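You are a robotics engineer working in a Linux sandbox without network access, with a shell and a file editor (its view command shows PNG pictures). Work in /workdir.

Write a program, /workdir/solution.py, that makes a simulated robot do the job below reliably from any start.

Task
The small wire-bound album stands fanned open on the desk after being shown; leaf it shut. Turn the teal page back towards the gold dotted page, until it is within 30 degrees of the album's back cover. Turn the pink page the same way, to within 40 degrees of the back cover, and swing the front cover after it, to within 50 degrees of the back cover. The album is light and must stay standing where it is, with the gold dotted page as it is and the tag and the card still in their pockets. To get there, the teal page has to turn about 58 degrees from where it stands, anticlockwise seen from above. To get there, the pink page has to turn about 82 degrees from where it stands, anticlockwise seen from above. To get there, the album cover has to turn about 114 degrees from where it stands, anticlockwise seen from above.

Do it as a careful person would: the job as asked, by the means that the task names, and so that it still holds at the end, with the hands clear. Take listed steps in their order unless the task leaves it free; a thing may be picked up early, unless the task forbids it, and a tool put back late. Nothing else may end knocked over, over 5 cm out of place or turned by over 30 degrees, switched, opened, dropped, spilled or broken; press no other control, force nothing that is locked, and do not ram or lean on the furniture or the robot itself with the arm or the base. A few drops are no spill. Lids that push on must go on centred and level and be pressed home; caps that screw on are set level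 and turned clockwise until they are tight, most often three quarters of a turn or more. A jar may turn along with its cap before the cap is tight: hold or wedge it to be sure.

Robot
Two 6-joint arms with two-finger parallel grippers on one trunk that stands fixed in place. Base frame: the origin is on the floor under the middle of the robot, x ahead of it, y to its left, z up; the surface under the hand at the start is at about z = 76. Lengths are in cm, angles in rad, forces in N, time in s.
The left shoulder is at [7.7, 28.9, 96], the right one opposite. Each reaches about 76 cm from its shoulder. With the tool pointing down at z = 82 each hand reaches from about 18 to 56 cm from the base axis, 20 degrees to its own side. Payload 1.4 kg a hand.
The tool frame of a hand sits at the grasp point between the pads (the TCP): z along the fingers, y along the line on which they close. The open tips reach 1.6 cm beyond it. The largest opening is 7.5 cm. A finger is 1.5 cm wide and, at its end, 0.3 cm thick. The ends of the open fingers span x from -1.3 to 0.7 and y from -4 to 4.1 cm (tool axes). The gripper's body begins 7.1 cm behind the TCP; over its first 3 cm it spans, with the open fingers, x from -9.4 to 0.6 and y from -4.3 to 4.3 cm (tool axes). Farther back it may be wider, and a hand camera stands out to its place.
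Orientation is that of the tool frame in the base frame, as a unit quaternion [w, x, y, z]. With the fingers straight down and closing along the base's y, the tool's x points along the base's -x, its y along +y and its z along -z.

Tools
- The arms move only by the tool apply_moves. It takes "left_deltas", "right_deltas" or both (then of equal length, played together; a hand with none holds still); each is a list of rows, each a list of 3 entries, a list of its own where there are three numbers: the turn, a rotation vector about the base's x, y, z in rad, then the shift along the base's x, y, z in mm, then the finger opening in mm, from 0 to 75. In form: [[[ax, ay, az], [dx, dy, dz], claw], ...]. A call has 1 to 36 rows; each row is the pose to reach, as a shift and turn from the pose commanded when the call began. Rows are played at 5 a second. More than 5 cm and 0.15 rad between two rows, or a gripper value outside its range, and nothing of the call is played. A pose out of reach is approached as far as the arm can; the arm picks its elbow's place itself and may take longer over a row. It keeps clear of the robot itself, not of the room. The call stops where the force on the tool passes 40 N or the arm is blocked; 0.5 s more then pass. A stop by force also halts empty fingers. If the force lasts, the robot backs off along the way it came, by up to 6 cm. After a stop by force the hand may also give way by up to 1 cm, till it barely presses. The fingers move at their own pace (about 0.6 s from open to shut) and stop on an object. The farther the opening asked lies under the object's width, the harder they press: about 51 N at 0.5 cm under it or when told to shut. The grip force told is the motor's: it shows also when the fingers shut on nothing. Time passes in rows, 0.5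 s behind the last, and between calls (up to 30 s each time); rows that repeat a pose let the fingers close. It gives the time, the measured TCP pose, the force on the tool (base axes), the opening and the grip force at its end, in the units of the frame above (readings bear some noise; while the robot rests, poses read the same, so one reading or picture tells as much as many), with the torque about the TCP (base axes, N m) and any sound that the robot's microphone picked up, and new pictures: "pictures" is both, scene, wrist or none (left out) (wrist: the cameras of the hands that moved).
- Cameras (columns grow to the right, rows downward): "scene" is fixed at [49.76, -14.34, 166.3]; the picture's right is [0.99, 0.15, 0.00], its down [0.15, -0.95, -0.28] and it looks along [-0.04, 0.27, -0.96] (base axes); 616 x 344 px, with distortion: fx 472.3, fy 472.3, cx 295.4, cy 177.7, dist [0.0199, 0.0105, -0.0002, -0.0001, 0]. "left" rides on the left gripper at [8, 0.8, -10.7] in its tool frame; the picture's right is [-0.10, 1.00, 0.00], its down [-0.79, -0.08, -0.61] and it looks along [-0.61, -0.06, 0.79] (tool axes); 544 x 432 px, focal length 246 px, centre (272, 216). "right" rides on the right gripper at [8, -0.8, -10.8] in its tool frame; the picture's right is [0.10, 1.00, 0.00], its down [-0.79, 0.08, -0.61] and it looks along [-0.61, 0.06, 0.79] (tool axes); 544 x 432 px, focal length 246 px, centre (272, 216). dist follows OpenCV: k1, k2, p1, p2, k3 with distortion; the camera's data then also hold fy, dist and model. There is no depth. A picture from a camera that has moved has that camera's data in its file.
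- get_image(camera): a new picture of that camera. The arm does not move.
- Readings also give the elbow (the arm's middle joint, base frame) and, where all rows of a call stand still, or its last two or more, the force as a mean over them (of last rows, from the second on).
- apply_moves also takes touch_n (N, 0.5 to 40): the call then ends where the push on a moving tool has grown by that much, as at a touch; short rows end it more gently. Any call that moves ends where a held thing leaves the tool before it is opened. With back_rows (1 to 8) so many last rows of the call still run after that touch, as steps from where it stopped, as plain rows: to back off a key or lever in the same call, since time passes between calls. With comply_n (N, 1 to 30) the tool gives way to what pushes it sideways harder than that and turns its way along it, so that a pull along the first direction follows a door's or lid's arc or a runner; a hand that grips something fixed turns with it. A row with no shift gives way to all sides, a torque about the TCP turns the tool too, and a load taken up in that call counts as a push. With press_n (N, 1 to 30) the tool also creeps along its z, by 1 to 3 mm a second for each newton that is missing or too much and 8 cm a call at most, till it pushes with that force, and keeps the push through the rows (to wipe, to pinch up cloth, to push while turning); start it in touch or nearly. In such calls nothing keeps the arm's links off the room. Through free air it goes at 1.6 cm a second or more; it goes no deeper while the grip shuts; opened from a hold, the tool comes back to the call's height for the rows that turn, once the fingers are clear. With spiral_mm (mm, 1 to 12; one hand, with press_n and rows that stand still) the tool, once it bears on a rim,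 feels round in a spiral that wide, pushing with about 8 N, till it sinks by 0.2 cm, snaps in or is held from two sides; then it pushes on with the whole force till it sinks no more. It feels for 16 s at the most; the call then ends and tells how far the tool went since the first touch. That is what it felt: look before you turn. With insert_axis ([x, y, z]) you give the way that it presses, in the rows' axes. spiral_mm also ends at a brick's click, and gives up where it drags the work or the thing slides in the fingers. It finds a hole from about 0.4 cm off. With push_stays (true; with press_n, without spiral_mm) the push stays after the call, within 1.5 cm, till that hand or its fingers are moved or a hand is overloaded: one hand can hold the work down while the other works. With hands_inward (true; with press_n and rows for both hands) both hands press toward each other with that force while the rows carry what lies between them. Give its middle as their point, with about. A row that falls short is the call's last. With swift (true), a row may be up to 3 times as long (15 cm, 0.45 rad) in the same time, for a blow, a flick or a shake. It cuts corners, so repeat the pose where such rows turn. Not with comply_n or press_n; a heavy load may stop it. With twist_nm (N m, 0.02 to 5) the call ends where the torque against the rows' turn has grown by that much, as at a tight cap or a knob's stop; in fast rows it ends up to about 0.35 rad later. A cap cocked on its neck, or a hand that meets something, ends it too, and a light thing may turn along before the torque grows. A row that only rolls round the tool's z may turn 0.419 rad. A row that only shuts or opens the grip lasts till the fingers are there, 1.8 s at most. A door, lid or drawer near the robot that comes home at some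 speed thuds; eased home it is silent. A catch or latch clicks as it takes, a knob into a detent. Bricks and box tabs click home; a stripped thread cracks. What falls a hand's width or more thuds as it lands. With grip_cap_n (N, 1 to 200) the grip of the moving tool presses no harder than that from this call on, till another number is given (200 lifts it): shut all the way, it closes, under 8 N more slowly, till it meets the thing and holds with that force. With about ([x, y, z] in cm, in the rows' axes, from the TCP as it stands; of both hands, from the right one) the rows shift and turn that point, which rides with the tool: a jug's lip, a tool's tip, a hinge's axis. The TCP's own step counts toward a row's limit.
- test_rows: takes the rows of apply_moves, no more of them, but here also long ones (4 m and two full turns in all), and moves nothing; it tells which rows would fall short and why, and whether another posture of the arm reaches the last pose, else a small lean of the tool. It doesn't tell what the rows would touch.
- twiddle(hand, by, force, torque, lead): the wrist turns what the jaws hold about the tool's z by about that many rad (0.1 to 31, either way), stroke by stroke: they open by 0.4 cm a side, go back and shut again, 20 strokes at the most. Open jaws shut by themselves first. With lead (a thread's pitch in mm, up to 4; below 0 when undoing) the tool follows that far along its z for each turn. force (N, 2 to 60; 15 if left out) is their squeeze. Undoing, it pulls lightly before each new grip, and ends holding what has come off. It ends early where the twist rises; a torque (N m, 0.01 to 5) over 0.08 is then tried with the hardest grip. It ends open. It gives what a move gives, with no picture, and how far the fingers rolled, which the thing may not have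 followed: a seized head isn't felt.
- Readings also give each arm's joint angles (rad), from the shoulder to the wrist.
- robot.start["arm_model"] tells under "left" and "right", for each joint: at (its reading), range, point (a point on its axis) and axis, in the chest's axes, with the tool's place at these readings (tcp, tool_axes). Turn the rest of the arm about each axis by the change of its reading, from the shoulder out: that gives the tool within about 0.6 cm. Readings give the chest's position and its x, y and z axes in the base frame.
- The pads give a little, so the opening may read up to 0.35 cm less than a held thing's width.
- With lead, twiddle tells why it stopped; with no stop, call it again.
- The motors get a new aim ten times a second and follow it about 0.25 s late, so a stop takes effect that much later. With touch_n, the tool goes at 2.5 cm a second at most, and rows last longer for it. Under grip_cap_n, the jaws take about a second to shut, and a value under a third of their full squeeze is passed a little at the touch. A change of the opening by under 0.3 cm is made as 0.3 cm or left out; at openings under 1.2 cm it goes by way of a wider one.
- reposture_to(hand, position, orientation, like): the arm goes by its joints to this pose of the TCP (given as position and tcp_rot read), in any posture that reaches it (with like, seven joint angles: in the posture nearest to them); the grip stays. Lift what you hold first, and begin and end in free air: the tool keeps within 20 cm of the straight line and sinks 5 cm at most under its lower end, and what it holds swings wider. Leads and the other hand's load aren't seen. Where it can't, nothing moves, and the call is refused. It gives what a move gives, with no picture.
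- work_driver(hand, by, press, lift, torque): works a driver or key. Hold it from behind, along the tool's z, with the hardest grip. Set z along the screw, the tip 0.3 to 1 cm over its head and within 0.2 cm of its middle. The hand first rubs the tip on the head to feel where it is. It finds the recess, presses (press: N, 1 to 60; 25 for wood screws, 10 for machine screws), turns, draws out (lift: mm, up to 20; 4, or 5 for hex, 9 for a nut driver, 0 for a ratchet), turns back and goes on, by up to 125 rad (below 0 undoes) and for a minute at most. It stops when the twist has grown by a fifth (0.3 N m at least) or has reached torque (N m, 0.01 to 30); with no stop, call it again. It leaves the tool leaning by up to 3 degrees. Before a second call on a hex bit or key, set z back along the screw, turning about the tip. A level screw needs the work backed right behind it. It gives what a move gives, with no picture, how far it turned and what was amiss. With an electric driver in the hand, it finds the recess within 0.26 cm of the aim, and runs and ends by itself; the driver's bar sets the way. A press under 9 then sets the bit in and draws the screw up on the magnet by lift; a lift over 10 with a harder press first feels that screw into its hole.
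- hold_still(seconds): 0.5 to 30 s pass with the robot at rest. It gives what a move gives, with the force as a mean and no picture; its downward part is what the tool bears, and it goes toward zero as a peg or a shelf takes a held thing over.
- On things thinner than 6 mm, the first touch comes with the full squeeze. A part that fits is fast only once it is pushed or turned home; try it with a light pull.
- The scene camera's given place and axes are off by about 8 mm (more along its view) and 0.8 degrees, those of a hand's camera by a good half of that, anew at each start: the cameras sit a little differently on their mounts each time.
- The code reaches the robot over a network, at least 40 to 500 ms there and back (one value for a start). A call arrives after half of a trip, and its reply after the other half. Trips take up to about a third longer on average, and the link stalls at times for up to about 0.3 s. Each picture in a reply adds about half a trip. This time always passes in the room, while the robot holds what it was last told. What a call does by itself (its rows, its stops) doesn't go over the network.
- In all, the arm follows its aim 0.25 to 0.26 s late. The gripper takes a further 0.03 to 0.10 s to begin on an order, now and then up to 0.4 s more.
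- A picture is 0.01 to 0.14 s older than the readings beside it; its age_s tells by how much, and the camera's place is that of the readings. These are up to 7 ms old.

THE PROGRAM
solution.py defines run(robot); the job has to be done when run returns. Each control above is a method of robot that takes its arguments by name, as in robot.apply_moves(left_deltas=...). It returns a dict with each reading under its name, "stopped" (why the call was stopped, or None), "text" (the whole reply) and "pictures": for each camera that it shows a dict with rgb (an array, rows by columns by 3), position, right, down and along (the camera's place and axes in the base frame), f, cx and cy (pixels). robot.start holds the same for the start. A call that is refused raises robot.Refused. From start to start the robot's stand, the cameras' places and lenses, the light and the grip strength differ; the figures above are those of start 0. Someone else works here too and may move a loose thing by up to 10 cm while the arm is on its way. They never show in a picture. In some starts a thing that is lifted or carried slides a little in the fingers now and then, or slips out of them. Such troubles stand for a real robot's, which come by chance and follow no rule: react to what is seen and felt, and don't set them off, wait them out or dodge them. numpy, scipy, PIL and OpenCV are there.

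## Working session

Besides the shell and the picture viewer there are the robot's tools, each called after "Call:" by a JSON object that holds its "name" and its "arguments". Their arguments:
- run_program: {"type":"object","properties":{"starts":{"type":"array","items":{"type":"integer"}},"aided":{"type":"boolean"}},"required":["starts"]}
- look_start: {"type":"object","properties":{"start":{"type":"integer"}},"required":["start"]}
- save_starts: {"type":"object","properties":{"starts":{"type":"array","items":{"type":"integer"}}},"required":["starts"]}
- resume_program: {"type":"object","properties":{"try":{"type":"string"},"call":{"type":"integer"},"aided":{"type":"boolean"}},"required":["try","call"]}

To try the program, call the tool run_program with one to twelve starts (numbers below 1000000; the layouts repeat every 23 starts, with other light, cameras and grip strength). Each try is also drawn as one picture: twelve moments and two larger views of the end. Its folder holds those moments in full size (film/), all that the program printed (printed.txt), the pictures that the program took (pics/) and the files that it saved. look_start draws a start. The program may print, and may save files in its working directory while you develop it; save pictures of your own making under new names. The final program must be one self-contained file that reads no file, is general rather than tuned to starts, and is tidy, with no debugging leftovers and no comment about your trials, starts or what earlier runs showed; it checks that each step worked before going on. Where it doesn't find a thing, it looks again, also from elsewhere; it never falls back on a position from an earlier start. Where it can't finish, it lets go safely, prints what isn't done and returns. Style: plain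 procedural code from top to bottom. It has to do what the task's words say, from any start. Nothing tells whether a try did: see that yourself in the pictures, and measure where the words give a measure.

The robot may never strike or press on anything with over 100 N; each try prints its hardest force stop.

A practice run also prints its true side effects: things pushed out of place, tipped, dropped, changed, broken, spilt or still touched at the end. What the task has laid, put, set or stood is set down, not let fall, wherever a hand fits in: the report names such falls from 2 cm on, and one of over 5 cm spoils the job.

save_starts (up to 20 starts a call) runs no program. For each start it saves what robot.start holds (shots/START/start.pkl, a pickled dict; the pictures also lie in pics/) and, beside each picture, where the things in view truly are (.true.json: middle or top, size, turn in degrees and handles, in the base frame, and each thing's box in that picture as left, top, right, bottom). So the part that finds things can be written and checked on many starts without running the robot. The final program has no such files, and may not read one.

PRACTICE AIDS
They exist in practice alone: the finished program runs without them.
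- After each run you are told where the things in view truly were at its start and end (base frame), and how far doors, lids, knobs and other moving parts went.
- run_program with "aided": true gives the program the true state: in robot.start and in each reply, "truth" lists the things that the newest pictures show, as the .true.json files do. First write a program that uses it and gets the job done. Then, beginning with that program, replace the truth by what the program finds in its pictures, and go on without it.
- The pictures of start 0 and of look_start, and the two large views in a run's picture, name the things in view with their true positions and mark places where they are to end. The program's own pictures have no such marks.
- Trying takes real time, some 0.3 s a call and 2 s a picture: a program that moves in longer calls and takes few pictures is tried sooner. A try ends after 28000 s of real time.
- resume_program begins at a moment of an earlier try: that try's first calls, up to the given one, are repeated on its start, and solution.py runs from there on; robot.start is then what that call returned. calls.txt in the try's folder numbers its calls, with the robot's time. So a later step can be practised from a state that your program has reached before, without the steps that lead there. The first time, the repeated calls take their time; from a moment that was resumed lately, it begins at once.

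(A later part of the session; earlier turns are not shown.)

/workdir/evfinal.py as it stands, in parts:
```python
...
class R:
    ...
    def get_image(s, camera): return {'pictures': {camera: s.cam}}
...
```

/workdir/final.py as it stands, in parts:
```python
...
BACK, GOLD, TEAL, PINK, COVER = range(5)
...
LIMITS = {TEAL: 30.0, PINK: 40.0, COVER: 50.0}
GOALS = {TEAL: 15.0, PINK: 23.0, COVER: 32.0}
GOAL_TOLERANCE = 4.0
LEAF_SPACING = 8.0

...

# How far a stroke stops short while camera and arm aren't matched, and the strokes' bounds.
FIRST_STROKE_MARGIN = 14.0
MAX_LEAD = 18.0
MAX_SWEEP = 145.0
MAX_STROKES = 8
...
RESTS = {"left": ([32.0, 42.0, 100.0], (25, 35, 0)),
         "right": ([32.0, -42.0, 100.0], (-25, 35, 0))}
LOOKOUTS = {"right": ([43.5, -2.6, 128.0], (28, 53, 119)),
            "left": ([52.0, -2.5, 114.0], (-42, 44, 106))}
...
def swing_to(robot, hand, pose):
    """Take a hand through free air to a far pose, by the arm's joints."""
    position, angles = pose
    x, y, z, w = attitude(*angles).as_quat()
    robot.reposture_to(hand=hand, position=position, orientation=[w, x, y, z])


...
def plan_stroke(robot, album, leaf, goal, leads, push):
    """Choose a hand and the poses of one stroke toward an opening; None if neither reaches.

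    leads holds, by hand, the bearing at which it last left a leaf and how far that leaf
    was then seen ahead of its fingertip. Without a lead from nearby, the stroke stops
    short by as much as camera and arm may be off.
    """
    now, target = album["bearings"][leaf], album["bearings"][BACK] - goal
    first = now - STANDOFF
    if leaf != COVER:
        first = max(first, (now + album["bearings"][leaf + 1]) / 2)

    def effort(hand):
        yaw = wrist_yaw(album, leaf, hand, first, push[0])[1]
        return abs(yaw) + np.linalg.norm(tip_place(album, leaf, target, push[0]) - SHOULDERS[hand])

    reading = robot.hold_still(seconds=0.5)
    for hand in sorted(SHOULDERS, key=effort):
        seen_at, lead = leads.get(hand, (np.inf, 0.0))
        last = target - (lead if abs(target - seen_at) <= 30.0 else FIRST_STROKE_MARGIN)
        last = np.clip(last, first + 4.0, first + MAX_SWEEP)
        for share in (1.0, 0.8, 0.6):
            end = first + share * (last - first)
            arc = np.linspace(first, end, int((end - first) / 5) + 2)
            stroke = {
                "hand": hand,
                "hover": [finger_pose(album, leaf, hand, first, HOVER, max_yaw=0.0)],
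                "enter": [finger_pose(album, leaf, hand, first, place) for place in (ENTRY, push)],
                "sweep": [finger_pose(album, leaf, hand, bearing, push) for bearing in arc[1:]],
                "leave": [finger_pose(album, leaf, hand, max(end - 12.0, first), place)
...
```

```bash
cd /workdir && cp final.py solution.py; cut -c1-190 runs/015_start2004/trace.txt
```

```text
  see scene True [66.9 10.4] back -80.0 [  3.5  69.5  99.  138.5] [74 71 85 78 85] true [None, 70.0, 100.0, 139.3] [67.8, 8.0, 82.2]
plan teal page goal 15.0 right {} 14.0
  see scene True [66.9 10.4] back -80.0 [  3.5  69.5  99.  138.5] [74 74 86 78 87] true [3.2, 70.0, 100.0, 139.3] [67.8, 8.0, 82.2]
  see scene True [66.7 10.4] back -79.0 [  3.5  41.  101.  139.5] [80 75 89 77 82] true [None, 39.7, 102.1, 139.9] [67.7, 7.9, 82.2]
plan teal page goal 15.0 right {'right': array([-120. ,  -10.8])} 14.0
  see scene True [66.7 10.4] back -79.0 [  3.5  41.  101.  140. ] [79 77 89 76 83] true [3.1, 39.7, 102.1, 139.9] [67.7, 7.9, 82.2]
  see scene True [66.7 10.3] back -78.5 [  3.5  13.  102.  140. ] [76 76 60 81 81] true [None, 11.4, 102.2, 139.8] [67.7, 7.9, 82.2]
plan pink page goal 23.0 left {'right': array([-91.5,  -6.9])} 14.0
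  see scene True [66.7 10.3] back -78.5 [  3.5  13.  102.  140. ] [76 76 59 82 80] true [3.2, 11.4, 102.2, 139.8] [67.7, 7.9, 82.2]
  see scene True [66.9 10.3] back -79.0 [  3.5  13.   46.  138.5] [80 85 72 78 72] true [None, 11.9, 45.0, 137.9] [67.9, 8.0, 82.2]
plan pink page goal 23.0 left {'right': array([-91.5,  -6.9]), 'left': array([-125. ,   -8.9])} 14.0
  see scene True [66.9 10.3] back -79.0 [  3.5  13.   46.  138.5] [80 84 73 79 70] true [3.2, 11.9, 45.0, 137.9] [67.9, 8.0, 82.2]
  see scene True [66.8 10.2] back -78.5 [  3.5  12.   12.  139. ] [80 82 55 33 71] true [None, 11.4, 12.7, 138.2] [67.8, 8.0, 82.2]
plan front cover goal 32.0 left {'right': array([-91.5,  -6.9]), 'left': array([-90.5,   0.3])} 14.0
  see scene True [66.8 10.2] back -78.5 [  3.5  12.   12.  139. ] [80 82 55 33 71] true [3.2, 11.4, 12.7, 138.2] [67.8, 8.0, 82.2]
  see scene True [67.2 10.3] back -80.0 [ 3. 12. 12. 42.] [78 82 60 33 95] true [None, 12.0, 13.3, 41.7] [68.2, 7.9, 82.2]
plan front cover goal 32.0 left {'right': array([-91.5,  -6.9]), 'left': array([-122. ,   -8.9])} 14.0
  see scene True [67.2 10.3] back -80.0 [ 3. 12. 12. 42.] [79 82 60 33 96] true [3.1, 12.0, 13.3, 41.7] [68.2, 7.9, 82.2]
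  see scene True [67.2 10.1] back -79.5 [ 3.5 12.  15.  28.5] [79 79 33 38 73] true [None, 12.2, 13.5, 27.5] [68.3, 7.9, 82.2]
```

```bash
cd /workdir && python3 - <<'EOF'
s = open('final.py').read()
def rep(a, b):
    global s
    assert s.count(a) == 1, a
    s = s.replace(a, b)
rep('GOALS = {TEAL: 15.0, PINK: 23.0, COVER: 32.0}', 'GOALS = {TEAL: 14.0, PINK: 22.0, COVER: 31.0}')
rep('LEAF_SPACING = 8.0', 'LEAF_SPACING = 7.0')
rep('''# How far a stroke stops short while camera and arm aren't matched, and the strokes' bounds.
FIRST_STROKE_MARGIN = 14.0
MAX_LEAD = 18.0
MAX_SWEEP''', '''# Camera and arm don't quite agree, so a leaf is seen to lead or trail the fingertip. A stroke
# stops short: by a fixed margin without a lead, by a share of the way since one was measured.
FIRST_STROKE_MARGIN = 14.0
LEAD_DRIFT = 0.2
LEAD_RANGE = 30.0
MAX_LEAD = 18.0
MAX_SWEEP''')
rep('''    was then seen ahead of its fingertip. Without a lead from nearby, the stroke stops
    short by as much as camera and arm may be off.
''', '''    was then seen ahead of its fingertip.
''')
rep('''        last = target - (lead if abs(target - seen_at) <= 30.0 else FIRST_STROKE_MARGIN)
        last = np.clip(last, first + 4.0, first + MAX_SWEEP)
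''', '''        way = abs(target - seen_at)
        short = lead + LEAD_DRIFT * way if way <= LEAD_RANGE else FIRST_STROKE_MARGIN
        last = np.clip(target - short, first + 4.0, first + MAX_SWEEP)
''')
open('final.py', 'w').write(s)
EOF
awk 'length>100' final.py; cp final.py solution.py; python3 -c "import solution"
```

```text
(no output)
```

Call:
{"name": "run_program", "arguments": {"starts": [2004,18]}}

```text
start 2004: the program ran to its end; ended at 177 s after 97 calls; force stops 0; side effects: none; picture: runs/016_start2004/film.png
truly, at the start (base frame, cm): teal page middle [59.4, 2.8, 82.3], turned to 70.0 degrees (shut 0.0, open 182.0); pink page middle [58.7, 8.0, 82.0], turned to 100.0 degrees (shut 0.0, open 186.0); album cover middle [60.2, 14.8, 82.2], turned to 139.3 degrees (shut 0.0, open 194.0); journal card middle [56.7, 1.3, 84.8], turned -150.0 degrees; dotted tag middle [61.6, 8.2, 84.0], turned -180.0 degrees; scrapbook album middle [69.5, -1.2, 82.2], turned -90.0 degrees; gold dotted page middle [69.5, -1.6, 82.6], turned to 3.2 degrees (shut 0.0, open 178.0)
truly, at the end (base frame, cm): teal page middle [67.1, -2.0, 82.3], turned to 17.7 degrees (shut 0.0, open 182.0); pink page middle [66.2, -1.1, 82.0], turned to 21.5 degrees (shut 0.0, open 186.0); album cover middle [64.1, -1.6, 82.2], turned to 29.7 degrees (shut 0.0, open 194.0); blank chipboard tag middle [53.8, -44.0, 76.4], turned -87.0 degrees; blank chipboard tag middle [54.2, -53.5, 76.4], turned -92.0 degrees; craft mat middle [58.0, -53.5, 76.1], turned -90.0 degrees; metal table lamp middle [70.0, 38.4, 108.1], turned -90.0 degrees; blank chipboard tag middle [54.6, -63.0, 76.4], turned -85.0 degrees
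truly, parts that move: teal page turns from 0 (shut) to 182 (open) degrees: 70 at the start, 16.7 to 70.1 on the way, 17.7 at the end; pink page turns from 0 (shut) to 186 (open) degrees: 100 at the start, 21.1 to 102.7 on the way, 21.5 at the end; album cover turns from 0 (shut) to 194 (open) degrees: 139.3 at the start, 29.7 to 139.9 on the way, 29.7 at the end; gold dotted page turns from 0 (shut) to 178 (open) degrees: 3.2 at the start, 3.2 to 3.7 on the way, 3.4 at the end; tickets drawer slides from 0 (shut) to 240 (open) mm: 0 at the start, 0 to 0 on the way, 0 at the end; clips drawer slides from 0 (shut) to 240 (open) mm: -0 at the start, -0 to -0 on the way, -0 at the end; purple drawer slides from 0 (shut) to 240 (open) mm: 0 at the start, 0 to 0 on the way, 0 at the end; white drawer slides from 0 (shut) to 240 (open) mm: 0 at the start, 0 to 0 on the way, 0 at the end
teal page: last seen 18 degrees from the back cover
pink page: last seen 22 degrees from the back cover
front cover: last seen 30 degrees from the back cover
The album is shut.

start 18: the program ran to its end; ended at 184 s after 112 calls; force stops 0; side effects: none; picture: runs/016_start18/film.png
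truly, at the start (base frame, cm): teal page middle [54.4, -2.2, 82.3], turned to 70.0 degrees (shut 0.0, open 182.0); pink page middle [53.7, 3.0, 82.0], turned to 100.0 degrees (shut 0.0, open 186.0); album cover middle [55.2, 9.9, 82.2], turned to 139.3 degrees (shut 0.0, open 194.0); journal card middle [51.7, -3.7, 84.8], turned -150.0 degrees; dotted tag middle [56.6, 3.2, 84.0], turned -180.0 degrees; gold dotted page middle [64.5, -6.6, 82.6], turned to 3.2 degrees (shut 0.0, open 178.0); scrapbook album middle [64.5, -6.2, 82.2], turned -90.0 degrees; blank chipboard tag middle [48.8, -49.0, 76.4], turned -87.0 degrees; metal table lamp middle [65.0, 33.4, 108.1], turned -90.0 degrees; lamp button middle [62.6, 29.3, 78.9], slid to -0.0 (shut 0.0, open 0.4); scrapbook layout middle [75.5, -18.5, 91.3], turned -90.0 degrees; lid middle [69.6, -44.0, 85.6], turned -112.0 degrees
truly, at the end (base frame, cm): teal page middle [62.3, -7.1, 82.3], turned to 15.6 degrees (shut 0.0, open 182.0); pink page middle [60.5, -6.1, 82.0], turned to 24.9 degrees (shut 0.0, open 186.0); album cover middle [58.7, -6.6, 82.2], turned to 31.5 degrees (shut 0.0, open 194.0); blank chipboard tag middle [48.8, -49.0, 76.4], turned -87.0 degrees; blank chipboard tag middle [49.2, -58.5, 76.4], turned -92.0 degrees; metal table lamp middle [65.0, 33.4, 108.1], turned -90.0 degrees; craft mat middle [53.0, -58.5, 76.1], turned -90.0 degrees; blank chipboard tag middle [49.6, -68.0, 76.4], turned -85.0 degrees; lamp button middle [62.6, 29.3, 78.9], slid to -0.0 (shut 0.0, open 0.4); lid middle [69.6, -44.0, 85.6], turned -112.0 degrees; lid middle [69.0, -53.2, 85.6], turned -59.0 degrees; lid middle [71.2, -48.6, 85.6], turned -80.0 degrees; white paint bottle middle [69.6, -44.0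, 81.0], turned -112.0 degrees; pink paint bottle middle [69.0, -53.2, 81.0], turned -59.0 degrees; teal paint bottle middle [71.2, -48.6, 81.0], turned -80.0 degrees
truly, parts that move: teal page turns from 0 (shut) to 182 (open) degrees: 70 at the start, 14.8 to 70 on the way, 15.6 at the end; pink page turns from 0 (shut) to 186 (open) degrees: 100 at the start, 24.6 to 101.1 on the way, 24.9 at the end; album cover turns from 0 (shut) to 194 (open) degrees: 139.3 at the start, 31.5 to 140.6 on the way, 31.5 at the end; gold dotted page turns from 0 (shut) to 178 (open) degrees: 3.2 at the start, 2.9 to 3.4 on the way, 2.9 at the end; lamp button slides from 0 (shut) to 4 (open) mm: -0 at the start, -0 to -0 on the way, -0 at the end; lamp shade turns from 0 (shut) to 360 (open) degrees: 0 at the start, 0 to 0 on the way, 0 at the end; tickets drawer slides from 0 (shut) to 240 (open) mm: 0 at the start, 0 to 0 on the way, 0 at the end; twine drawer slides from 0 (shut) to 240 (open) mm: 0 at the start, 0 to 0 on the way, 0 at the end
teal page: last seen 16 degrees from the back cover
pink page: last seen 26 degrees from the back cover
front cover: last seen 32 degrees from the back cover
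The album is shut.
```

Call:
{"name": "run_program", "arguments": {"starts": [2027,2030,2047,9001,9102,31415,27182,16180,57721,141421,654321,999983]}}

```text
start 2027: the program ran to its end; ended at 149 s after 97 calls; force stops 0; side effects: none; picture: runs/017_start2027/film.png
truly, at the start (base frame, cm): teal page middle [59.4, 2.8, 82.3], turned to 70.0 degrees (shut 0.0, open 182.0); pink page middle [58.7, 8.0, 82.0], turned to 100.0 degrees (shut 0.0, open 186.0); album cover middle [60.2, 14.8, 82.2], turned to 139.3 degrees (shut 0.0, open 194.0); journal card middle [56.7, 1.3, 84.8], turned -150.0 degrees; dotted tag middle [61.6, 8.2, 84.0], turned -180.0 degrees; scrapbook album middle [69.5, -1.2, 82.2], turned -90.0 degrees
truly, at the end (base frame, cm): teal page middle [67.0, -2.2, 82.3], turned to 16.9 degrees (shut 0.0, open 182.0); pink page middle [65.2, -1.1, 82.0], turned to 26.2 degrees (shut 0.0, open 186.0); album cover middle [62.8, -1.3, 82.2], turned to 36.8 degrees (shut 0.0, open 194.0); blank chipboard tag middle [53.8, -44.0, 76.4], turned -87.0 degrees; blank chipboard tag middle [54.2, -53.5, 76.4], turned -92.0 degrees; craft mat middle [58.0, -53.5, 76.1], turned -90.0 degrees; metal table lamp middle [70.0, 38.4, 108.1], turned -90.0 degrees; blank chipboard tag middle [54.6, -63.0, 76.4], turned -85.0 degrees
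truly, parts that move: teal page turns from 0 (shut) to 182 (open) degrees: 70 at the start, 16.3 to 70 on the way, 16.9 at the end; pink page turns from 0 (shut) to 186 (open) degrees: 100 at the start, 25.9 to 101 on the way, 26.2 at the end; album cover turns from 0 (shut) to 194 (open) degrees: 139.3 at the start, 36.8 to 140.6 on the way, 36.8 at the end; gold dotted page turns from 0 (shut) to 178 (open) degrees: 3.2 at the start, 2.9 to 3.2 on the way, 2.9 at the end; tickets drawer slides from 0 (shut) to 240 (open) mm: 0 at the start, 0 to 0 on the way, 0 at the end; twine drawer slides from 0 (shut) to 240 (open) mm: 0 at the start, 0 to 0 on the way, 0 at the end; clips drawer slides from 0 (shut) to 240 (open) mm: -0 at the start, -0 to -0 on the way, -0 at the end; white drawer slides from 0 (shut) to 240 (open) mm: 0 at the start, 0 to 0 on the way, 0 at the end
teal page: last seen 18 degrees from the back cover
pink page: last seen 27 degrees from the back cover
front cover: last seen 38 degrees from the back cover
The album is shut.

start 2030: the program ran to its end; ended at 160 s after 97 calls; force stops 0; side effects: none; picture: runs/017_start2030/film.png
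truly, at the start (base frame, cm): teal page middle [59.4, 2.8, 82.3], turned to 70.0 degrees (shut 0.0, open 182.0); pink page middle [58.7, 8.0, 82.0], turned to 100.0 degrees (shut 0.0, open 186.0); album cover middle [60.2, 14.8, 82.2], turned to 139.3 degrees (shut 0.0, open 194.0); journal card middle [56.7, 1.3, 84.8], turned -150.0 degrees; dotted tag middle [61.6, 8.2, 84.0], turned -180.0 degrees; scrapbook album middle [69.5, -1.2, 82.2], turned -90.0 degrees; gold dotted page middle [69.5, -1.6, 82.6], turned to 3.2 degrees (shut 0.0, open 178.0); blank chipboard tag middle [53.8, -44.0, 76.4], turned -87.0 degrees
truly, at the end (base frame, cm): teal page middle [66.8, -2.3, 82.3], turned to 17.1 degrees (shut 0.0, open 182.0); pink page middle [64.9, -1.2, 82.0], turned to 27.3 degrees (shut 0.0, open 186.0); album cover middle [62.7, -1.6, 82.2], turned to 36.0 degrees (shut 0.0, open 194.0); blank chipboard tag middle [53.8, -44.0, 76.4], turned -87.0 degrees; blank chipboard tag middle [54.2, -53.5, 76.4], turned -92.0 degrees; craft mat middle [58.0, -53.5, 76.1], turned -90.0 degrees; metal table lamp middle [70.0, 38.4, 108.1], turned -90.0 degrees; blank chipboard tag middle [54.6, -63.0, 76.4], turned -85.0 degrees; lamp button middle [67.6, 34.3, 78.9], slid to -0.0 (shut 0.0, open 0.4); lid middle [74.0, -48.2, 85.6], turned -59.0 degrees; lid middle [74.6, -39.0, 85.6], turned -112.0 degrees
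truly, parts that move: teal page turns from 0 (shut) to 182 (open) degrees: 70 at the start, 16.6 to 70 on the way, 17.1 at the end; pink page turns from 0 (shut) to 186 (open) degrees: 100 at the start, 27 to 102 on the way, 27.3 at the end; album cover turns from 0 (shut) to 194 (open) degrees: 139.3 at the start, 36 to 142.2 on the way, 36 at the end; gold dotted page turns from 0 (shut) to 178 (open) degrees: 3.2 at the start, 2.9 to 3.3 on the way, 2.9 at the end; lamp button slides from 0 (shut) to 4 (open) mm: -0 at the start, -0 to -0 on the way, -0 at the end; clips drawer slides from 0 (shut) to 240 (open) mm: -0 at the start, -0 to -0 on the way, -0 at the end; white drawer slides from 0 (shut) to 240 (open) mm: 0 at the start, 0 to 0 on the way, 0 at the end; brads drawer slides from 0 (shut) to 240 (open) mm: -0 at the start, -0 to -0 on the way, -0 at the end
teal page: last seen 18 degrees from the back cover
pink page: last seen 28 degrees from the back cover
front cover: last seen 37 degrees from the back cover
The album is shut.

start 2047: the program ran to its end; ended at 166 s after 97 calls; force stops 0; side effects: none; picture: runs/017_start2047/film.png
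truly, at the start (base frame, cm): teal page middle [59.4, 2.8, 82.3], turned to 70.0 degrees (shut 0.0, open 182.0); pink page middle [58.7, 8.0, 82.0], turned to 100.0 degrees (shut 0.0, open 186.0); album cover middle [60.2, 14.8, 82.2], turned to 139.3 degrees (shut 0.0, open 194.0); journal card middle [56.7, 1.3, 84.8], turned -150.0 degrees; dotted tag middle [61.6, 8.2, 84.0], turned -180.0 degrees; blank chipboard tag middle [53.8, -44.0, 76.4], turned -87.0 degrees; gold dotted page middle [69.5, -1.6, 82.6], turned to 3.2 degrees (shut 0.0, open 178.0)
truly, at the end (base frame, cm): teal page middle [67.2, -2.4, 82.3], turned to 16.1 degrees (shut 0.0, open 182.0); pink page middle [65.1, -1.3, 82.0], turned to 27.7 degrees (shut 0.0, open 186.0); album cover middle [63.1, -1.6, 82.2], turned to 35.0 degrees (shut 0.0, open 194.0); blank chipboard tag middle [53.8, -44.0, 76.4], turned -87.0 degrees; blank chipboard tag middle [54.2, -53.5, 76.4], turned -92.0 degrees; craft mat middle [58.0, -53.5, 76.1], turned -90.0 degrees; metal table lamp middle [70.0, 38.4, 108.1], turned -90.0 degrees; blank chipboard tag middle [54.6, -63.0, 76.4], turned -85.0 degrees; lid middle [74.0, -48.2, 85.6], turned -59.0 degrees
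truly, parts that move: teal page turns from 0 (shut) to 182 (open) degrees: 70 at the start, 15.7 to 70 on the way, 16.1 at the end; pink page turns from 0 (shut) to 186 (open) degrees: 100 at the start, 27.4 to 102.7 on the way, 27.7 at the end; album cover turns from 0 (shut) to 194 (open) degrees: 139.3 at the start, 35 to 141.3 on the way, 35 at the end; gold dotted page turns from 0 (shut) to 178 (open) degrees: 3.2 at the start, 3.2 to 3.9 on the way, 3.6 at the end; white drawer slides from 0 (shut) to 240 (open) mm: 0 at the start, 0 to 0 on the way, 0 at the end; purple drawer slides from 0 (shut) to 240 (open) mm: 0 at the start, 0 to 0 on the way, 0 at the end; tickets drawer slides from 0 (shut) to 240 (open) mm: 0 at the start, 0 to 0 on the way, 0 at the end; twine drawer slides from 0 (shut) to 240 (open) mm: 0 at the start, 0 to 0 on the way, 0 at the end
teal page: last seen 16 degrees from the back cover
pink page: last seen 28 degrees from the back cover
front cover: last seen 34 degrees from the back cover
The album is shut.

start 9001: the program ran to its end; ended at 126 s after 82 calls; force stops 0; side effects: none; picture: runs/017_start9001/film.png
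truly, at the start (base frame, cm): teal page middle [54.4, -2.2, 82.3], turned to 70.0 degrees (shut 0.0, open 182.0); pink page middle [53.7, 3.0, 82.0], turned to 100.0 degrees (shut 0.0, open 186.0); album cover middle [55.2, 9.8, 82.2], turned to 139.3 degrees (shut 0.0, open 194.0); journal card middle [51.7, -3.7, 84.8], turned -150.0 degrees; dotted tag middle [56.6, 3.2, 84.0], turned -180.0 degrees; scrapbook album middle [64.5, -6.2, 82.2], turned -90.0 degrees; metal table lamp middle [65.0, 33.4, 108.1], turned -90.0 degrees; lamp button middle [62.6, 29.3, 78.9], slid to -0.0 (shut 0.0, open 0.4); gold dotted page middle [64.5, -6.6, 82.6], turned to 3.2 degrees (shut 0.0, open 178.0); blank chipboard tag middle [48.8, -49.0, 76.4], turned -87.0 degrees
truly, at the end (base frame, cm): teal page middle [61.9, -7.3, 82.3], turned to 17.3 degrees (shut 0.0, open 182.0); pink page middle [60.2, -6.2, 82.0], turned to 26.4 degrees (shut 0.0, open 186.0); album cover middle [58.1, -6.6, 82.2], turned to 34.5 degrees (shut 0.0, open 194.0); blank chipboard tag middle [48.8, -49.0, 76.4], turned -87.0 degrees; blank chipboard tag middle [49.2, -58.5, 76.4], turned -92.0 degrees; metal table lamp middle [65.0, 33.4, 108.1], turned -90.0 degrees; craft mat middle [53.0, -58.5, 76.1], turned -90.0 degrees; blank chipboard tag middle [49.6, -68.0, 76.4], turned -85.0 degrees; lamp button middle [62.6, 29.3, 78.9], slid to -0.0 (shut 0.0, open 0.4); lid middle [69.6, -44.0, 85.6], turned -112.0 degrees; lid middle [69.0, -53.2, 85.6], turned -59.0 degrees; lid middle [71.2, -48.6, 85.6], turned -80.0 degrees; white paint bottle middle [69.6, -44.0, 81.0], turned -112.0 degrees; pink paint bottle middle [69.0, -53.2, 81.0], turned -59.0 degrees; teal paint bottle middle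 [71.2, -48.6, 81.0], turned -80.0 degrees; lamp shade middle [65.0, 33.4, 128.9], turned to 0.0 degrees (shut 0.0, open 360.0)
truly, parts that move: teal page turns from 0 (shut) to 182 (open) degrees: 70 at the start, 16.7 to 70 on the way, 17.3 at the end; pink page turns from 0 (shut) to 186 (open) degrees: 100 at the start, 25.8 to 101.7 on the way, 26.4 at the end; album cover turns from 0 (shut) to 194 (open) degrees: 139.3 at the start, 34.5 to 141.1 on the way, 34.5 at the end; lamp button slides from 0 (shut) to 4 (open) mm: -0 at the start, -0 to -0 on the way, -0 at the end; gold dotted page turns from 0 (shut) to 178 (open) degrees: 3.2 at the start, 3.1 to 3.3 on the way, 3.1 at the end; lamp shade turns from 0 (shut) to 360 (open) degrees: 0 at the start, 0 to 0 on the way, 0 at the end; tickets drawer slides from 0 (shut) to 240 (open) mm: 0 at the start, 0 to 0 on the way, 0 at the end; clips drawer slides from 0 (shut) to 240 (open) mm: -0 at the start, -0 to -0 on the way, -0 at the end
teal page: last seen 18 degrees from the back cover
pink page: last seen 27 degrees from the back cover
front cover: last seen 34 degrees from the back cover
The album is shut.

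start 9102: the program ran to its end; ended at 139 s after 82 calls; force stops 0; side effects: none; picture: runs/017_start9102/film.png
truly, at the start (base frame, cm): teal page middle [54.4, -7.2, 82.3], turned to 70.0 degrees (shut 0.0, open 182.0); pink page middle [53.7, -2.0, 82.0], turned to 100.0 degrees (shut 0.0, open 186.0); album cover middle [55.2, 4.8, 82.2], turned to 139.3 degrees (shut 0.0, open 194.0); journal card middle [51.7, -8.7, 84.8], turned -150.0 degrees; dotted tag middle [56.6, -1.8, 84.0], turned -180.0 degrees; gold dotted page middle [64.5, -11.6, 82.6], turned to 3.2 degrees (shut 0.0, open 178.0); scrapbook album middle [64.5, -11.2, 82.2], turned -90.0 degrees; blank chipboard tag middle [48.8, -54.0, 76.4], turned -87.0 degrees; scrapbook layout middle [75.5, -23.5, 91.3], turned -90.0 degrees; metal table lamp middle [65.0, 28.4, 108.1], turned -90.0 degrees
truly, at the end (base frame, cm): teal page middle [62.2, -12.2, 82.3], turned to 16.9 degrees (shut 0.0, open 182.0); pink page middle [60.4, -11.1, 82.0], turned to 27.1 degrees (shut 0.0, open 186.0); album cover middle [58.0, -11.2, 82.2], turned to 37.1 degrees (shut 0.0, open 194.0); blank chipboard tag middle [48.8, -54.0, 76.4], turned -87.0 degrees; metal table lamp middle [65.0, 28.4, 108.1], turned -90.0 degrees; blank chipboard tag middle [49.2, -63.5, 76.4], turned -92.0 degrees; craft mat middle [53.0, -63.5, 76.1], turned -90.0 degrees; lid middle [69.6, -49.0, 85.6], turned -112.0 degrees; blank chipboard tag middle [49.6, -73.0, 76.4], turned -85.0 degrees; lid middle [69.0, -58.2, 85.6], turned -59.0 degrees; journal card middle [61.7, -15.1, 84.8], turned -97.0 degrees; metal table lamp cord middle [54.9, 69.4, 76.9]; white paint bottle middle [69.6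, -49.0, 81.0], turned -112.0 degrees; lid middle [71.2, -53.6, 85.6], turned -80.0 degrees; pink paint bottle middle [69.0, -58.2, 81.0], turned -59.0 degrees
truly, parts that move: teal page turns from 0 (shut) to 182 (open) degrees: 70 at the start, 16.4 to 70 on the way, 16.9 at the end; pink page turns from 0 (shut) to 186 (open) degrees: 100 at the start, 26.6 to 102 on the way, 27.1 at the end; album cover turns from 0 (shut) to 194 (open) degrees: 139.3 at the start, 37.1 to 140.7 on the way, 37.1 at the end; gold dotted page turns from 0 (shut) to 178 (open) degrees: 3.2 at the start, 3.2 to 3.5 on the way, 3.3 at the end; lamp button slides from 0 (shut) to 4 (open) mm: -0 at the start, -0 to -0 on the way, -0 at the end; white drawer slides from 0 (shut) to 240 (open) mm: 0 at the start, 0 to 0 on the way, 0 at the end; purple drawer slides from 0 (shut) to 240 (open) mm: 0 at the start, 0 to 0 on the way, 0 at the end; tickets drawer slides from 0 (shut) to 240 (open) mm: 0 at the start, 0 to 0 on the way, 0 at the end
teal page: last seen 17 degrees from the back cover
pink page: last seen 28 degrees from the back cover
front cover: last seen 38 degrees from the back cover
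The album is shut.

start 31415: the program ran to its end; ended at 140 s after 82 calls; force stops 0; side effects: none; picture: runs/017_start31415/film.png
truly, at the start (base frame, cm): teal page middle [54.4, -2.2, 82.3], turned to 70.0 degrees (shut 0.0, open 182.0); pink page middle [53.7, 3.0, 82.0], turned to 100.0 degrees (shut 0.0, open 186.0); album cover middle [55.2, 9.8, 82.2], turned to 139.3 degrees (shut 0.0, open 194.0); journal card middle [51.7, -3.7, 84.8], turned -150.0 degrees; dotted tag middle [56.6, 3.2, 84.0], turned -180.0 degrees; blank chipboard tag middle [48.8, -49.0, 76.4], turned -87.0 degrees; gold dotted page middle [64.5, -6.6, 82.6], turned to 3.2 degrees (shut 0.0, open 178.0); scrapbook album middle [64.5, -6.2, 82.2], turned -90.0 degrees; metal table lamp middle [65.0, 33.4, 108.1], turned -90.0 degrees; lamp button middle [62.6, 29.3, 78.9], slid to -0.0 (shut 0.0, open 0.4); lid middle [69.6, -44.0, 85.6], turned -112.0 degrees; scrapbook layout middle [75.5, -18.5, 91.3], turned -90.0 degrees; blank chipboard tag middle [49.2, -58.5, 76.4], turned -92.0 degrees; white paint bottle middle [69.6, -44.0, 81.0], turned -112.0 degrees; craft mat middle [53.0, -58.5, 76.1], turned -90.0 degrees
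truly, at the end (base frame, cm): teal page middle [62.0, -7.4, 82.3], turned to 17.0 degrees (shut 0.0, open 182.0); pink page middle [60.2, -6.3, 82.0], turned to 26.4 degrees (shut 0.0, open 186.0); album cover middle [58.0, -6.7, 82.2], turned to 35.4 degrees (shut 0.0, open 194.0); blank chipboard tag middle [48.8, -49.0, 76.4], turned -87.0 degrees; blank chipboard tag middle [49.2, -58.5, 76.4], turned -92.0 degrees; metal table lamp middle [65.0, 33.4, 108.1], turned -90.0 degrees; craft mat middle [53.0, -58.5, 76.1], turned -90.0 degrees; blank chipboard tag middle [49.6, -68.0, 76.4], turned -85.0 degrees; lid middle [69.6, -44.0, 85.6], turned -112.0 degrees; lamp button middle [62.6, 29.3, 78.9], slid to -0.0 (shut 0.0, open 0.4); lid middle [69.0, -53.2, 85.6], turned -59.0 degrees; lid middle [71.2, -48.6, 85.6], turned -80.0 degrees; white paint bottle middle [69.6, -44.0, 81.0], turned -112.0 degrees; pink paint bottle middle [69.0, -53.2, 81.0], turned -59.0 degrees; lamp shade middle [65.0, 33.4, 128.9], turned to 0.0 degrees (shut 0.0, open 360.0); teal paint bottle middle [71.2, -48.6, 81.0], turned -80.0 degrees
truly, parts that move: teal page turns from 0 (shut) to 182 (open) degrees: 70 at the start, 16.2 to 70 on the way, 17 at the end; pink page turns from 0 (shut) to 186 (open) degrees: 100 at the start, 26.1 to 102.3 on the way, 26.4 at the end; album cover turns from 0 (shut) to 194 (open) degrees: 139.3 at the start, 35.4 to 141.7 on the way, 35.4 at the end; gold dotted page turns from 0 (shut) to 178 (open) degrees: 3.2 at the start, 3.2 to 3.9 on the way, 3.8 at the end; lamp button slides from 0 (shut) to 4 (open) mm: -0 at the start, -0 to -0 on the way, -0 at the end; lamp shade turns from 0 (shut) to 360 (open) degrees: 0 at the start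, 0 to 0 on the way, 0 at the end; white drawer slides from 0 (shut) to 240 (open) mm: 0 at the start, 0 to 0 on the way, 0 at the end; tickets drawer slides from 0 (shut) to 240 (open) mm: 0 at the start, 0 to 0 on the way, 0 at the end
teal page: last seen 18 degrees from the back cover
pink page: last seen 27 degrees from the back cover
front cover: last seen 36 degrees from the back cover
The album is shut.

start 27182: the program ran to its end; ended at 175 s after 97 calls; force stops 0; side effects: none; picture: runs/017_start27182/film.png
truly, at the start (base frame, cm): teal page middle [54.4, -2.2, 82.3], turned to 70.0 degrees (shut 0.0, open 182.0); pink page middle [53.7, 3.0, 82.0], turned to 100.0 degrees (shut 0.0, open 186.0); album cover middle [55.2, 9.9, 82.2], turned to 139.3 degrees (shut 0.0, open 194.0); journal card middle [51.7, -3.7, 84.8], turned -150.0 degrees; dotted tag middle [56.6, 3.2, 84.0], turned -180.0 degrees; gold dotted page middle [64.5, -6.6, 82.6], turned to 3.2 degrees (shut 0.0, open 178.0); scrapbook album middle [64.5, -6.2, 82.2], turned -90.0 degrees; metal table lamp middle [65.0, 33.4, 108.1], turned -90.0 degrees; blank chipboard tag middle [48.8, -49.0, 76.4], turned -87.0 degrees; lamp button middle [62.6, 29.3, 78.9], slid to -0.0 (shut 0.0, open 0.4); scrapbook layout middle [75.5, -18.5, 91.3], turned -90.0 degrees
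truly, at the end (base frame, cm): teal page middle [62.4, -7.2, 82.3], turned to 14.9 degrees (shut 0.0, open 182.0); pink page middle [60.9, -6.2, 82.0], turned to 22.3 degrees (shut 0.0, open 186.0); album cover middle [58.6, -6.6, 82.2], turned to 32.1 degrees (shut 0.0, open 194.0); blank chipboard tag middle [48.8, -49.0, 76.4], turned -87.0 degrees; blank chipboard tag middle [49.2, -58.5, 76.4], turned -92.0 degrees; metal table lamp middle [65.0, 33.4, 108.1], turned -90.0 degrees; craft mat middle [53.0, -58.5, 76.1], turned -90.0 degrees; blank chipboard tag middle [49.6, -68.0, 76.4], turned -85.0 degrees; lamp button middle [62.6, 29.3, 78.9], slid to -0.0 (shut 0.0, open 0.4); lid middle [69.6, -44.0, 85.6], turned -112.0 degrees; lid middle [69.0, -53.2, 85.6], turned -59.0 degrees; lid middle [71.2, -48.6, 85.6], turned -80.0 degrees; white paint bottle middle [69.6, -44.0, 81.0], turned -112.0 degrees; pink paint bottle middle [69.0, -53.2, 81.0], turned -59.0 degrees; lamp shade middle [65.0, 33.4, 128.9], turned to 0.0 degrees (shut 0.0, open 360.0)
truly, parts that move: teal page turns from 0 (shut) to 182 (open) degrees: 70 at the start, 13.9 to 70 on the way, 14.9 at the end; pink page turns from 0 (shut) to 186 (open) degrees: 100 at the start, 22 to 101.7 on the way, 22.3 at the end; album cover turns from 0 (shut) to 194 (open) degrees: 139.3 at the start, 32.1 to 140.9 on the way, 32.1 at the end; gold dotted page turns from 0 (shut) to 178 (open) degrees: 3.2 at the start, 3.2 to 3.6 on the way, 3.2 at the end; lamp button slides from 0 (shut) to 4 (open) mm: -0 at the start, -0 to -0 on the way, -0 at the end; lamp shade turns from 0 (shut) to 360 (open) degrees: 0 at the start, 0 to 0 on the way, 0 at the end; twine drawer slides from 0 (shut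) to 240 (open) mm: 0 at the start, 0 to 0 on the way, 0 at the end; tickets drawer slides from 0 (shut) to 240 (open) mm: 0 at the start, 0 to 0 on the way, 0 at the end
teal page: last seen 14 degrees from the back cover
pink page: last seen 22 degrees from the back cover
front cover: last seen 32 degrees from the back cover
The album is shut.

start 16180: the program ran to its end; ended at 164 s after 97 calls; force stops 0; side effects: none; picture: runs/017_start16180/film.png
truly, at the start (base frame, cm): teal page middle [54.4, -7.2, 82.3], turned to 70.0 degrees (shut 0.0, open 182.0); pink page middle [53.7, -2.0, 82.0], turned to 100.0 degrees (shut 0.0, open 186.0); album cover middle [55.2, 4.8, 82.2], turned to 139.3 degrees (shut 0.0, open 194.0); journal card middle [51.7, -8.7, 84.8], turned -150.0 degrees; dotted tag middle [56.6, -1.8, 84.0], turned -180.0 degrees; scrapbook album middle [64.5, -11.2, 82.2], turned -90.0 degrees; gold dotted page middle [64.5, -11.6, 82.6], turned to 3.2 degrees (shut 0.0, open 178.0); blank chipboard tag middle [48.8, -54.0, 76.4], turned -87.0 degrees; lamp button middle [62.6, 24.3, 78.9], slid to -0.0 (shut 0.0, open 0.4); metal table lamp middle [65.0, 28.4, 108.1], turned -90.0 degrees
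truly, at the end (base frame, cm): teal page middle [62.3, -12.3, 82.3], turned to 15.2 degrees (shut 0.0, open 182.0); pink page middle [60.7, -11.4, 82.0], turned to 22.7 degrees (shut 0.0, open 186.0); album cover middle [58.5, -11.8, 82.2], turned to 32.3 degrees (shut 0.0, open 194.0); blank chipboard tag middle [48.8, -54.0, 76.4], turned -87.0 degrees; metal table lamp middle [65.0, 28.4, 108.1], turned -90.0 degrees; blank chipboard tag middle [49.2, -63.5, 76.4], turned -92.0 degrees; craft mat middle [53.0, -63.5, 76.1], turned -90.0 degrees; lamp button middle [62.6, 24.3, 78.9], slid to -0.0 (shut 0.0, open 0.4); lid middle [69.6, -49.0, 85.6], turned -112.0 degrees; metal table lamp cord middle [54.9, 69.4, 76.9]; blank chipboard tag middle [49.6, -73.0, 76.4], turned -85.0 degrees; lid middle [69.0, -58.2, 85.6], turned -59.0 degrees; white paint bottle middle [69.6, -49.0, 81.0], turned -112.0 degrees; lid middle [71.2, -53.6, 85.6], turned -80.0 degrees; journal card middle [62.0, -15.1, 84.8], turned -93.0 degrees
truly, parts that move: teal page turns from 0 (shut) to 182 (open) degrees: 70 at the start, 14.3 to 70 on the way, 15.2 at the end; pink page turns from 0 (shut) to 186 (open) degrees: 100 at the start, 22.3 to 102.3 on the way, 22.7 at the end; album cover turns from 0 (shut) to 194 (open) degrees: 139.3 at the start, 32.3 to 141.2 on the way, 32.3 at the end; gold dotted page turns from 0 (shut) to 178 (open) degrees: 3.2 at the start, 2.7 to 3.4 on the way, 2.7 at the end; lamp button slides from 0 (shut) to 4 (open) mm: -0 at the start, -0 to -0 on the way, -0 at the end; twine drawer slides from 0 (shut) to 240 (open) mm: 0 at the start, 0 to 0 on the way, 0 at the end; tickets drawer slides from 0 (shut) to 240 (open) mm: 0 at the start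, 0 to 0 on the way, 0 at the end; clips drawer slides from 0 (shut) to 240 (open) mm: -0 at the start, -0 to -0 on the way, -0 at the end
teal page: last seen 16 degrees from the back cover
pink page: last seen 24 degrees from the back cover
front cover: last seen 33 degrees from the back cover
The album is shut.

start 57721: the program ran to its end; ended at 144 s after 82 calls; force stops 0; side effects: none; picture: runs/017_start57721/film.png
truly, at the start (base frame, cm): teal page middle [54.4, -2.2, 82.3], turned to 70.0 degrees (shut 0.0, open 182.0); pink page middle [53.7, 3.0, 82.0], turned to 100.0 degrees (shut 0.0, open 186.0); album cover middle [55.2, 9.8, 82.2], turned to 139.3 degrees (shut 0.0, open 194.0); journal card middle [51.7, -3.7, 84.8], turned -150.0 degrees; blank chipboard tag middle [48.8, -49.0, 76.4], turned -87.0 degrees; metal table lamp middle [65.0, 33.4, 108.1], turned -90.0 degrees; dotted tag middle [56.6, 3.2, 84.0], turned -180.0 degrees; gold dotted page middle [64.5, -6.6, 82.6], turned to 3.2 degrees (shut 0.0, open 178.0); lamp button middle [62.6, 29.3, 78.9], slid to -0.0 (shut 0.0, open 0.4); scrapbook album middle [64.5, -6.2, 82.2], turned -90.0 degrees; blank chipboard tag middle [49.2, -58.5, 76.4], turned -92.0 degrees; lid middle [69.6, -44.0, 85.6], turned -112.0 degrees
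truly, at the end (base frame, cm): teal page middle [62.2, -7.2, 82.3], turned to 16.2 degrees (shut 0.0, open 182.0); pink page middle [60.5, -6.2, 82.0], turned to 24.5 degrees (shut 0.0, open 186.0); album cover middle [58.3, -6.6, 82.2], turned to 33.5 degrees (shut 0.0, open 194.0); blank chipboard tag middle [48.8, -49.0, 76.4], turned -87.0 degrees; blank chipboard tag middle [49.2, -58.5, 76.4], turned -92.0 degrees; metal table lamp middle [65.0, 33.4, 108.1], turned -90.0 degrees; craft mat middle [53.0, -58.5, 76.1], turned -90.0 degrees; lamp button middle [62.6, 29.3, 78.9], slid to -0.0 (shut 0.0, open 0.4); blank chipboard tag middle [49.6, -68.0, 76.4], turned -85.0 degrees; lid middle [69.6, -44.0, 85.6], turned -112.0 degrees; lid middle [69.0, -53.2, 85.6], turned -59.0 degrees; lid middle [71.2, -48.6, 85.6], turned -80.0 degrees; white paint bottle middle [69.6, -44.0, 81.0], turned -112.0 degrees; pink paint bottle middle [69.0, -53.2, 81.0], turned -59.0 degrees; teal paint bottle middle [71.2, -48.6, 81.0], turned -80.0 degrees
truly, parts that move: teal page turns from 0 (shut) to 182 (open) degrees: 70 at the start, 16 to 70 on the way, 16.2 at the end; pink page turns from 0 (shut) to 186 (open) degrees: 100 at the start, 24.1 to 101.7 on the way, 24.5 at the end; album cover turns from 0 (shut) to 194 (open) degrees: 139.3 at the start, 33.5 to 140.7 on the way, 33.5 at the end; gold dotted page turns from 0 (shut) to 178 (open) degrees: 3.2 at the start, 3.2 to 3.5 on the way, 3.2 at the end; lamp button slides from 0 (shut) to 4 (open) mm: -0 at the start, -0 to -0 on the way, -0 at the end; twine drawer slides from 0 (shut) to 240 (open) mm: 0 at the start, 0 to 0 on the way, 0 at the end; tickets drawer slides from 0 (shut) to 240 (open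) mm: 0 at the start, 0 to 0 on the way, 0 at the end; clips drawer slides from 0 (shut) to 240 (open) mm: -0 at the start, -0 to -0 on the way, -0 at the end
teal page: last seen 16 degrees from the back cover
pink page: last seen 25 degrees from the back cover
front cover: last seen 34 degrees from the back cover
The album is shut.

start 141421: the program ran to its end; ended at 124 s after 82 calls; force stops 0; side effects: none; picture: runs/017_start141421/film.png
truly, at the start (base frame, cm): teal page middle [54.4, -7.2, 82.3], turned to 70.0 degrees (shut 0.0, open 182.0); pink page middle [53.7, -2.0, 82.0], turned to 100.0 degrees (shut 0.0, open 186.0); album cover middle [55.2, 4.8, 82.2], turned to 139.3 degrees (shut 0.0, open 194.0); journal card middle [51.7, -8.7, 84.8], turned -150.0 degrees; dotted tag middle [56.6, -1.8, 84.0], turned -180.0 degrees; blank chipboard tag middle [48.8, -54.0, 76.4], turned -87.0 degrees; gold dotted page middle [64.5, -11.6, 82.6], turned to 3.2 degrees (shut 0.0, open 178.0); scrapbook album middle [64.5, -11.2, 82.2], turned -90.0 degrees; metal table lamp middle [65.0, 28.4, 108.1], turned -90.0 degrees; lamp button middle [62.6, 24.3, 78.9], slid to -0.0 (shut 0.0, open 0.4)
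truly, at the end (base frame, cm): teal page middle [61.9, -12.3, 82.3], turned to 17.6 degrees (shut 0.0, open 182.0); pink page middle [60.2, -11.2, 82.0], turned to 26.5 degrees (shut 0.0, open 186.0); album cover middle [58.2, -11.6, 82.2], turned to 34.4 degrees (shut 0.0, open 194.0); blank chipboard tag middle [48.8, -54.0, 76.4], turned -87.0 degrees; metal table lamp middle [65.0, 28.4, 108.1], turned -90.0 degrees; blank chipboard tag middle [49.2, -63.5, 76.4], turned -92.0 degrees; craft mat middle [53.0, -63.5, 76.1], turned -90.0 degrees; lamp button middle [62.6, 24.3, 78.9], slid to -0.0 (shut 0.0, open 0.4); lid middle [69.6, -49.0, 85.6], turned -112.0 degrees; journal card middle [61.4, -15.1, 84.8], turned -96.0 degrees; blank chipboard tag middle [49.6, -73.0, 76.4], turned -85.0 degrees; metal table lamp cord middle [54.9, 69.4, 76.9]; white paint bottle middle [69.6, -49.0, 81.0], turned -112.0 degrees; lid middle [71.2, -53.6, 85.6], turned -80.0 degrees; pink paint bottle middle [69.0, -58.2, 81.0], turned -59.0 degrees
truly, parts that move: teal page turns from 0 (shut) to 182 (open) degrees: 70 at the start, 17.1 to 70 on the way, 17.6 at the end; pink page turns from 0 (shut) to 186 (open) degrees: 100 at the start, 26.1 to 102.1 on the way, 26.5 at the end; album cover turns from 0 (shut) to 194 (open) degrees: 139.3 at the start, 34.4 to 141.4 on the way, 34.4 at the end; gold dotted page turns from 0 (shut) to 178 (open) degrees: 3.2 at the start, 3.2 to 3.6 on the way, 3.2 at the end; lamp button slides from 0 (shut) to 4 (open) mm: -0 at the start, -0 to -0 on the way, -0 at the end; clips drawer slides from 0 (shut) to 240 (open) mm: -0 at the start, -0 to -0 on the way, -0 at the end; white drawer slides from 0 (shut) to 240 (open) mm: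 0 at the start, 0 to 0 on the way, 0 at the end; purple drawer slides from 0 (shut) to 240 (open) mm: 0 at the start, 0 to 0 on the way, 0 at the end
teal page: last seen 18 degrees from the back cover
pink page: last seen 26 degrees from the back cover
front cover: last seen 34 degrees from the back cover
The album is shut.

start 654321: the program ran to its end; ended at 160 s after 97 calls; force stops 0; side effects: none; picture: runs/017_start654321/film.png
truly, at the start (base frame, cm): teal page middle [54.4, -7.2, 82.3], turned to 70.0 degrees (shut 0.0, open 182.0); pink page middle [53.7, -2.0, 82.0], turned to 100.0 degrees (shut 0.0, open 186.0); album cover middle [55.2, 4.8, 82.2], turned to 139.3 degrees (shut 0.0, open 194.0); journal card middle [51.7, -8.7, 84.8], turned -150.0 degrees; dotted tag middle [56.6, -1.8, 84.0], turned -180.0 degrees; gold dotted page middle [64.5, -11.6, 82.6], turned to 3.2 degrees (shut 0.0, open 178.0); blank chipboard tag middle [48.8, -54.0, 76.4], turned -87.0 degrees; scrapbook album middle [64.5, -11.2, 82.2], turned -90.0 degrees; lamp button middle [62.6, 24.3, 78.9], slid to -0.0 (shut 0.0, open 0.4); metal table lamp middle [65.0, 28.4, 108.1], turned -90.0 degrees
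truly, at the end (base frame, cm): teal page middle [62.4, -12.2, 82.3], turned to 15.0 degrees (shut 0.0, open 182.0); pink page middle [60.7, -11.2, 82.0], turned to 23.5 degrees (shut 0.0, open 186.0); album cover middle [58.2, -11.5, 82.2], turned to 34.1 degrees (shut 0.0, open 194.0); blank chipboard tag middle [48.8, -54.0, 76.4], turned -87.0 degrees; metal table lamp middle [65.0, 28.4, 108.1], turned -90.0 degrees; blank chipboard tag middle [49.2, -63.5, 76.4], turned -92.0 degrees; craft mat middle [53.0, -63.5, 76.1], turned -90.0 degrees; lamp button middle [62.6, 24.3, 78.9], slid to -0.0 (shut 0.0, open 0.4); lid middle [69.6, -49.0, 85.6], turned -112.0 degrees; metal table lamp cord middle [54.9, 69.4, 76.9]; blank chipboard tag middle [49.6, -73.0, 76.4], turned -85.0 degrees; lid middle [69.0, -58.2, 85.6], turned -59.0 degrees; white paint bottle middle [69.6, -49.0, 81.0], turned -112.0 degrees; lid middle [71.2, -53.6, 85.6], turned -80.0 degrees; journal card middle [62.0, -15.0, 84.8], turned -94.0 degrees
truly, parts that move: teal page turns from 0 (shut) to 182 (open) degrees: 70 at the start, 14.1 to 70 on the way, 15 at the end; pink page turns from 0 (shut) to 186 (open) degrees: 100 at the start, 23.1 to 101.3 on the way, 23.5 at the end; album cover turns from 0 (shut) to 194 (open) degrees: 139.3 at the start, 34.1 to 140.4 on the way, 34.1 at the end; gold dotted page turns from 0 (shut) to 178 (open) degrees: 3.2 at the start, 3.2 to 3.8 on the way, 3.6 at the end; lamp button slides from 0 (shut) to 4 (open) mm: -0 at the start, -0 to -0 on the way, -0 at the end; clips drawer slides from 0 (shut) to 240 (open) mm: -0 at the start, -0 to -0 on the way, -0 at the end; white drawer slides from 0 (shut) to 240 (open) mm: 0 at the start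, 0 to 0 on the way, 0 at the end; purple drawer slides from 0 (shut) to 240 (open) mm: 0 at the start, 0 to 0 on the way, 0 at the end
teal page: last seen 16 degrees from the back cover
pink page: last seen 24 degrees from the back cover
front cover: last seen 34 degrees from the back cover
The album is shut.

start 999983: the program ran to its end; ended at 172 s after 97 calls; force stops 0; side effects: none; picture: runs/017_start999983/film.png
truly, at the start (base frame, cm): teal page middle [54.4, -2.2, 82.3], turned to 70.0 degrees (shut 0.0, open 182.0); pink page middle [53.7, 3.0, 82.0], turned to 100.0 degrees (shut 0.0, open 186.0); album cover middle [55.2, 9.8, 82.2], turned to 139.3 degrees (shut 0.0, open 194.0); journal card middle [51.7, -3.7, 84.8], turned -150.0 degrees; dotted tag middle [56.6, 3.2, 84.0], turned -180.0 degrees; gold dotted page middle [64.5, -6.6, 82.6], turned to 3.2 degrees (shut 0.0, open 178.0); scrapbook album middle [64.5, -6.2, 82.2], turned -90.0 degrees
truly, at the end (base frame, cm): teal page middle [62.5, -7.5, 82.3], turned to 17.0 degrees (shut 0.0, open 182.0); pink page middle [60.8, -6.3, 82.0], turned to 26.6 degrees (shut 0.0, open 186.0); album cover middle [58.2, -6.3, 82.2], turned to 37.6 degrees (shut 0.0, open 194.0); blank chipboard tag middle [48.8, -49.0, 76.4], turned -87.0 degrees; blank chipboard tag middle [49.2, -58.5, 76.4], turned -92.0 degrees; metal table lamp middle [65.0, 33.4, 108.1], turned -90.0 degrees; craft mat middle [53.0, -58.5, 76.1], turned -90.0 degrees; lamp button middle [62.6, 29.3, 78.9], slid to -0.0 (shut 0.0, open 0.4); blank chipboard tag middle [49.6, -68.0, 76.4], turned -85.0 degrees; lid middle [69.6, -44.0, 85.6], turned -112.0 degrees; lid middle [69.0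, -53.2, 85.6], turned -59.0 degrees; lid middle [71.2, -48.6, 85.6], turned -80.0 degrees; white paint bottle middle [69.6, -44.0, 81.0], turned -112.0 degrees; pink paint bottle middle [69.0, -53.2, 81.0], turned -59.0 degrees; teal paint bottle middle [71.2, -48.6, 81.0], turned -80.0 degrees
truly, parts that move: teal page turns from 0 (shut) to 182 (open) degrees: 70 at the start, 16.1 to 70 on the way, 17 at the end; pink page turns from 0 (shut) to 186 (open) degrees: 100 at the start, 26 to 101.8 on the way, 26.6 at the end; album cover turns from 0 (shut) to 194 (open) degrees: 139.3 at the start, 37.6 to 140.7 on the way, 37.6 at the end; gold dotted page turns from 0 (shut) to 178 (open) degrees: 3.2 at the start, 3.2 to 3.9 on the way, 3.9 at the end; lamp button slides from 0 (shut) to 4 (open) mm: -0 at the start, -0 to -0 on the way, -0 at the end; purple drawer slides from 0 (shut) to 240 (open) mm: 0 at the start, 0 to 0 on the way, 0 at the end; white drawer slides from 0 (shut) to 240 (open) mm: 0 at the start, 0 to 0 on the way, 0 at the end; tickets drawer slides from 0 (shut) to 240 (open) mm: 0 at the start, 0 to 0 on the way, 0 at the end
teal page: last seen 18 degrees from the back cover
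pink page: last seen 27 degrees from the back cover
front cover: last seen 38 degrees from the back cover
The album is shut.
```

```bash
cd /workdir && cp solution.py final_v3.py && cmp final.py final_v3.py && cat final.py - > solution.py <<'EOF'


def run(robot):
    robot.hold_still(seconds=30)
    for hand in LOOKOUTS:
        swing_to(robot, hand, LOOKOUTS[hand])
        r = robot.get_image(camera=hand)
        swing_to(robot, hand, RESTS[hand])
        for x in r["truth"]:
            if x["name"] in ("dotted tag", "journal card", "scrapbook album", "pink page", "teal page"):
                print(hand, x["name"], x["centre"], x.get("yaw"), x.get("tilt"), x.get("pivot"), x.get("now"))
EOF
```

```text
(no output)
```

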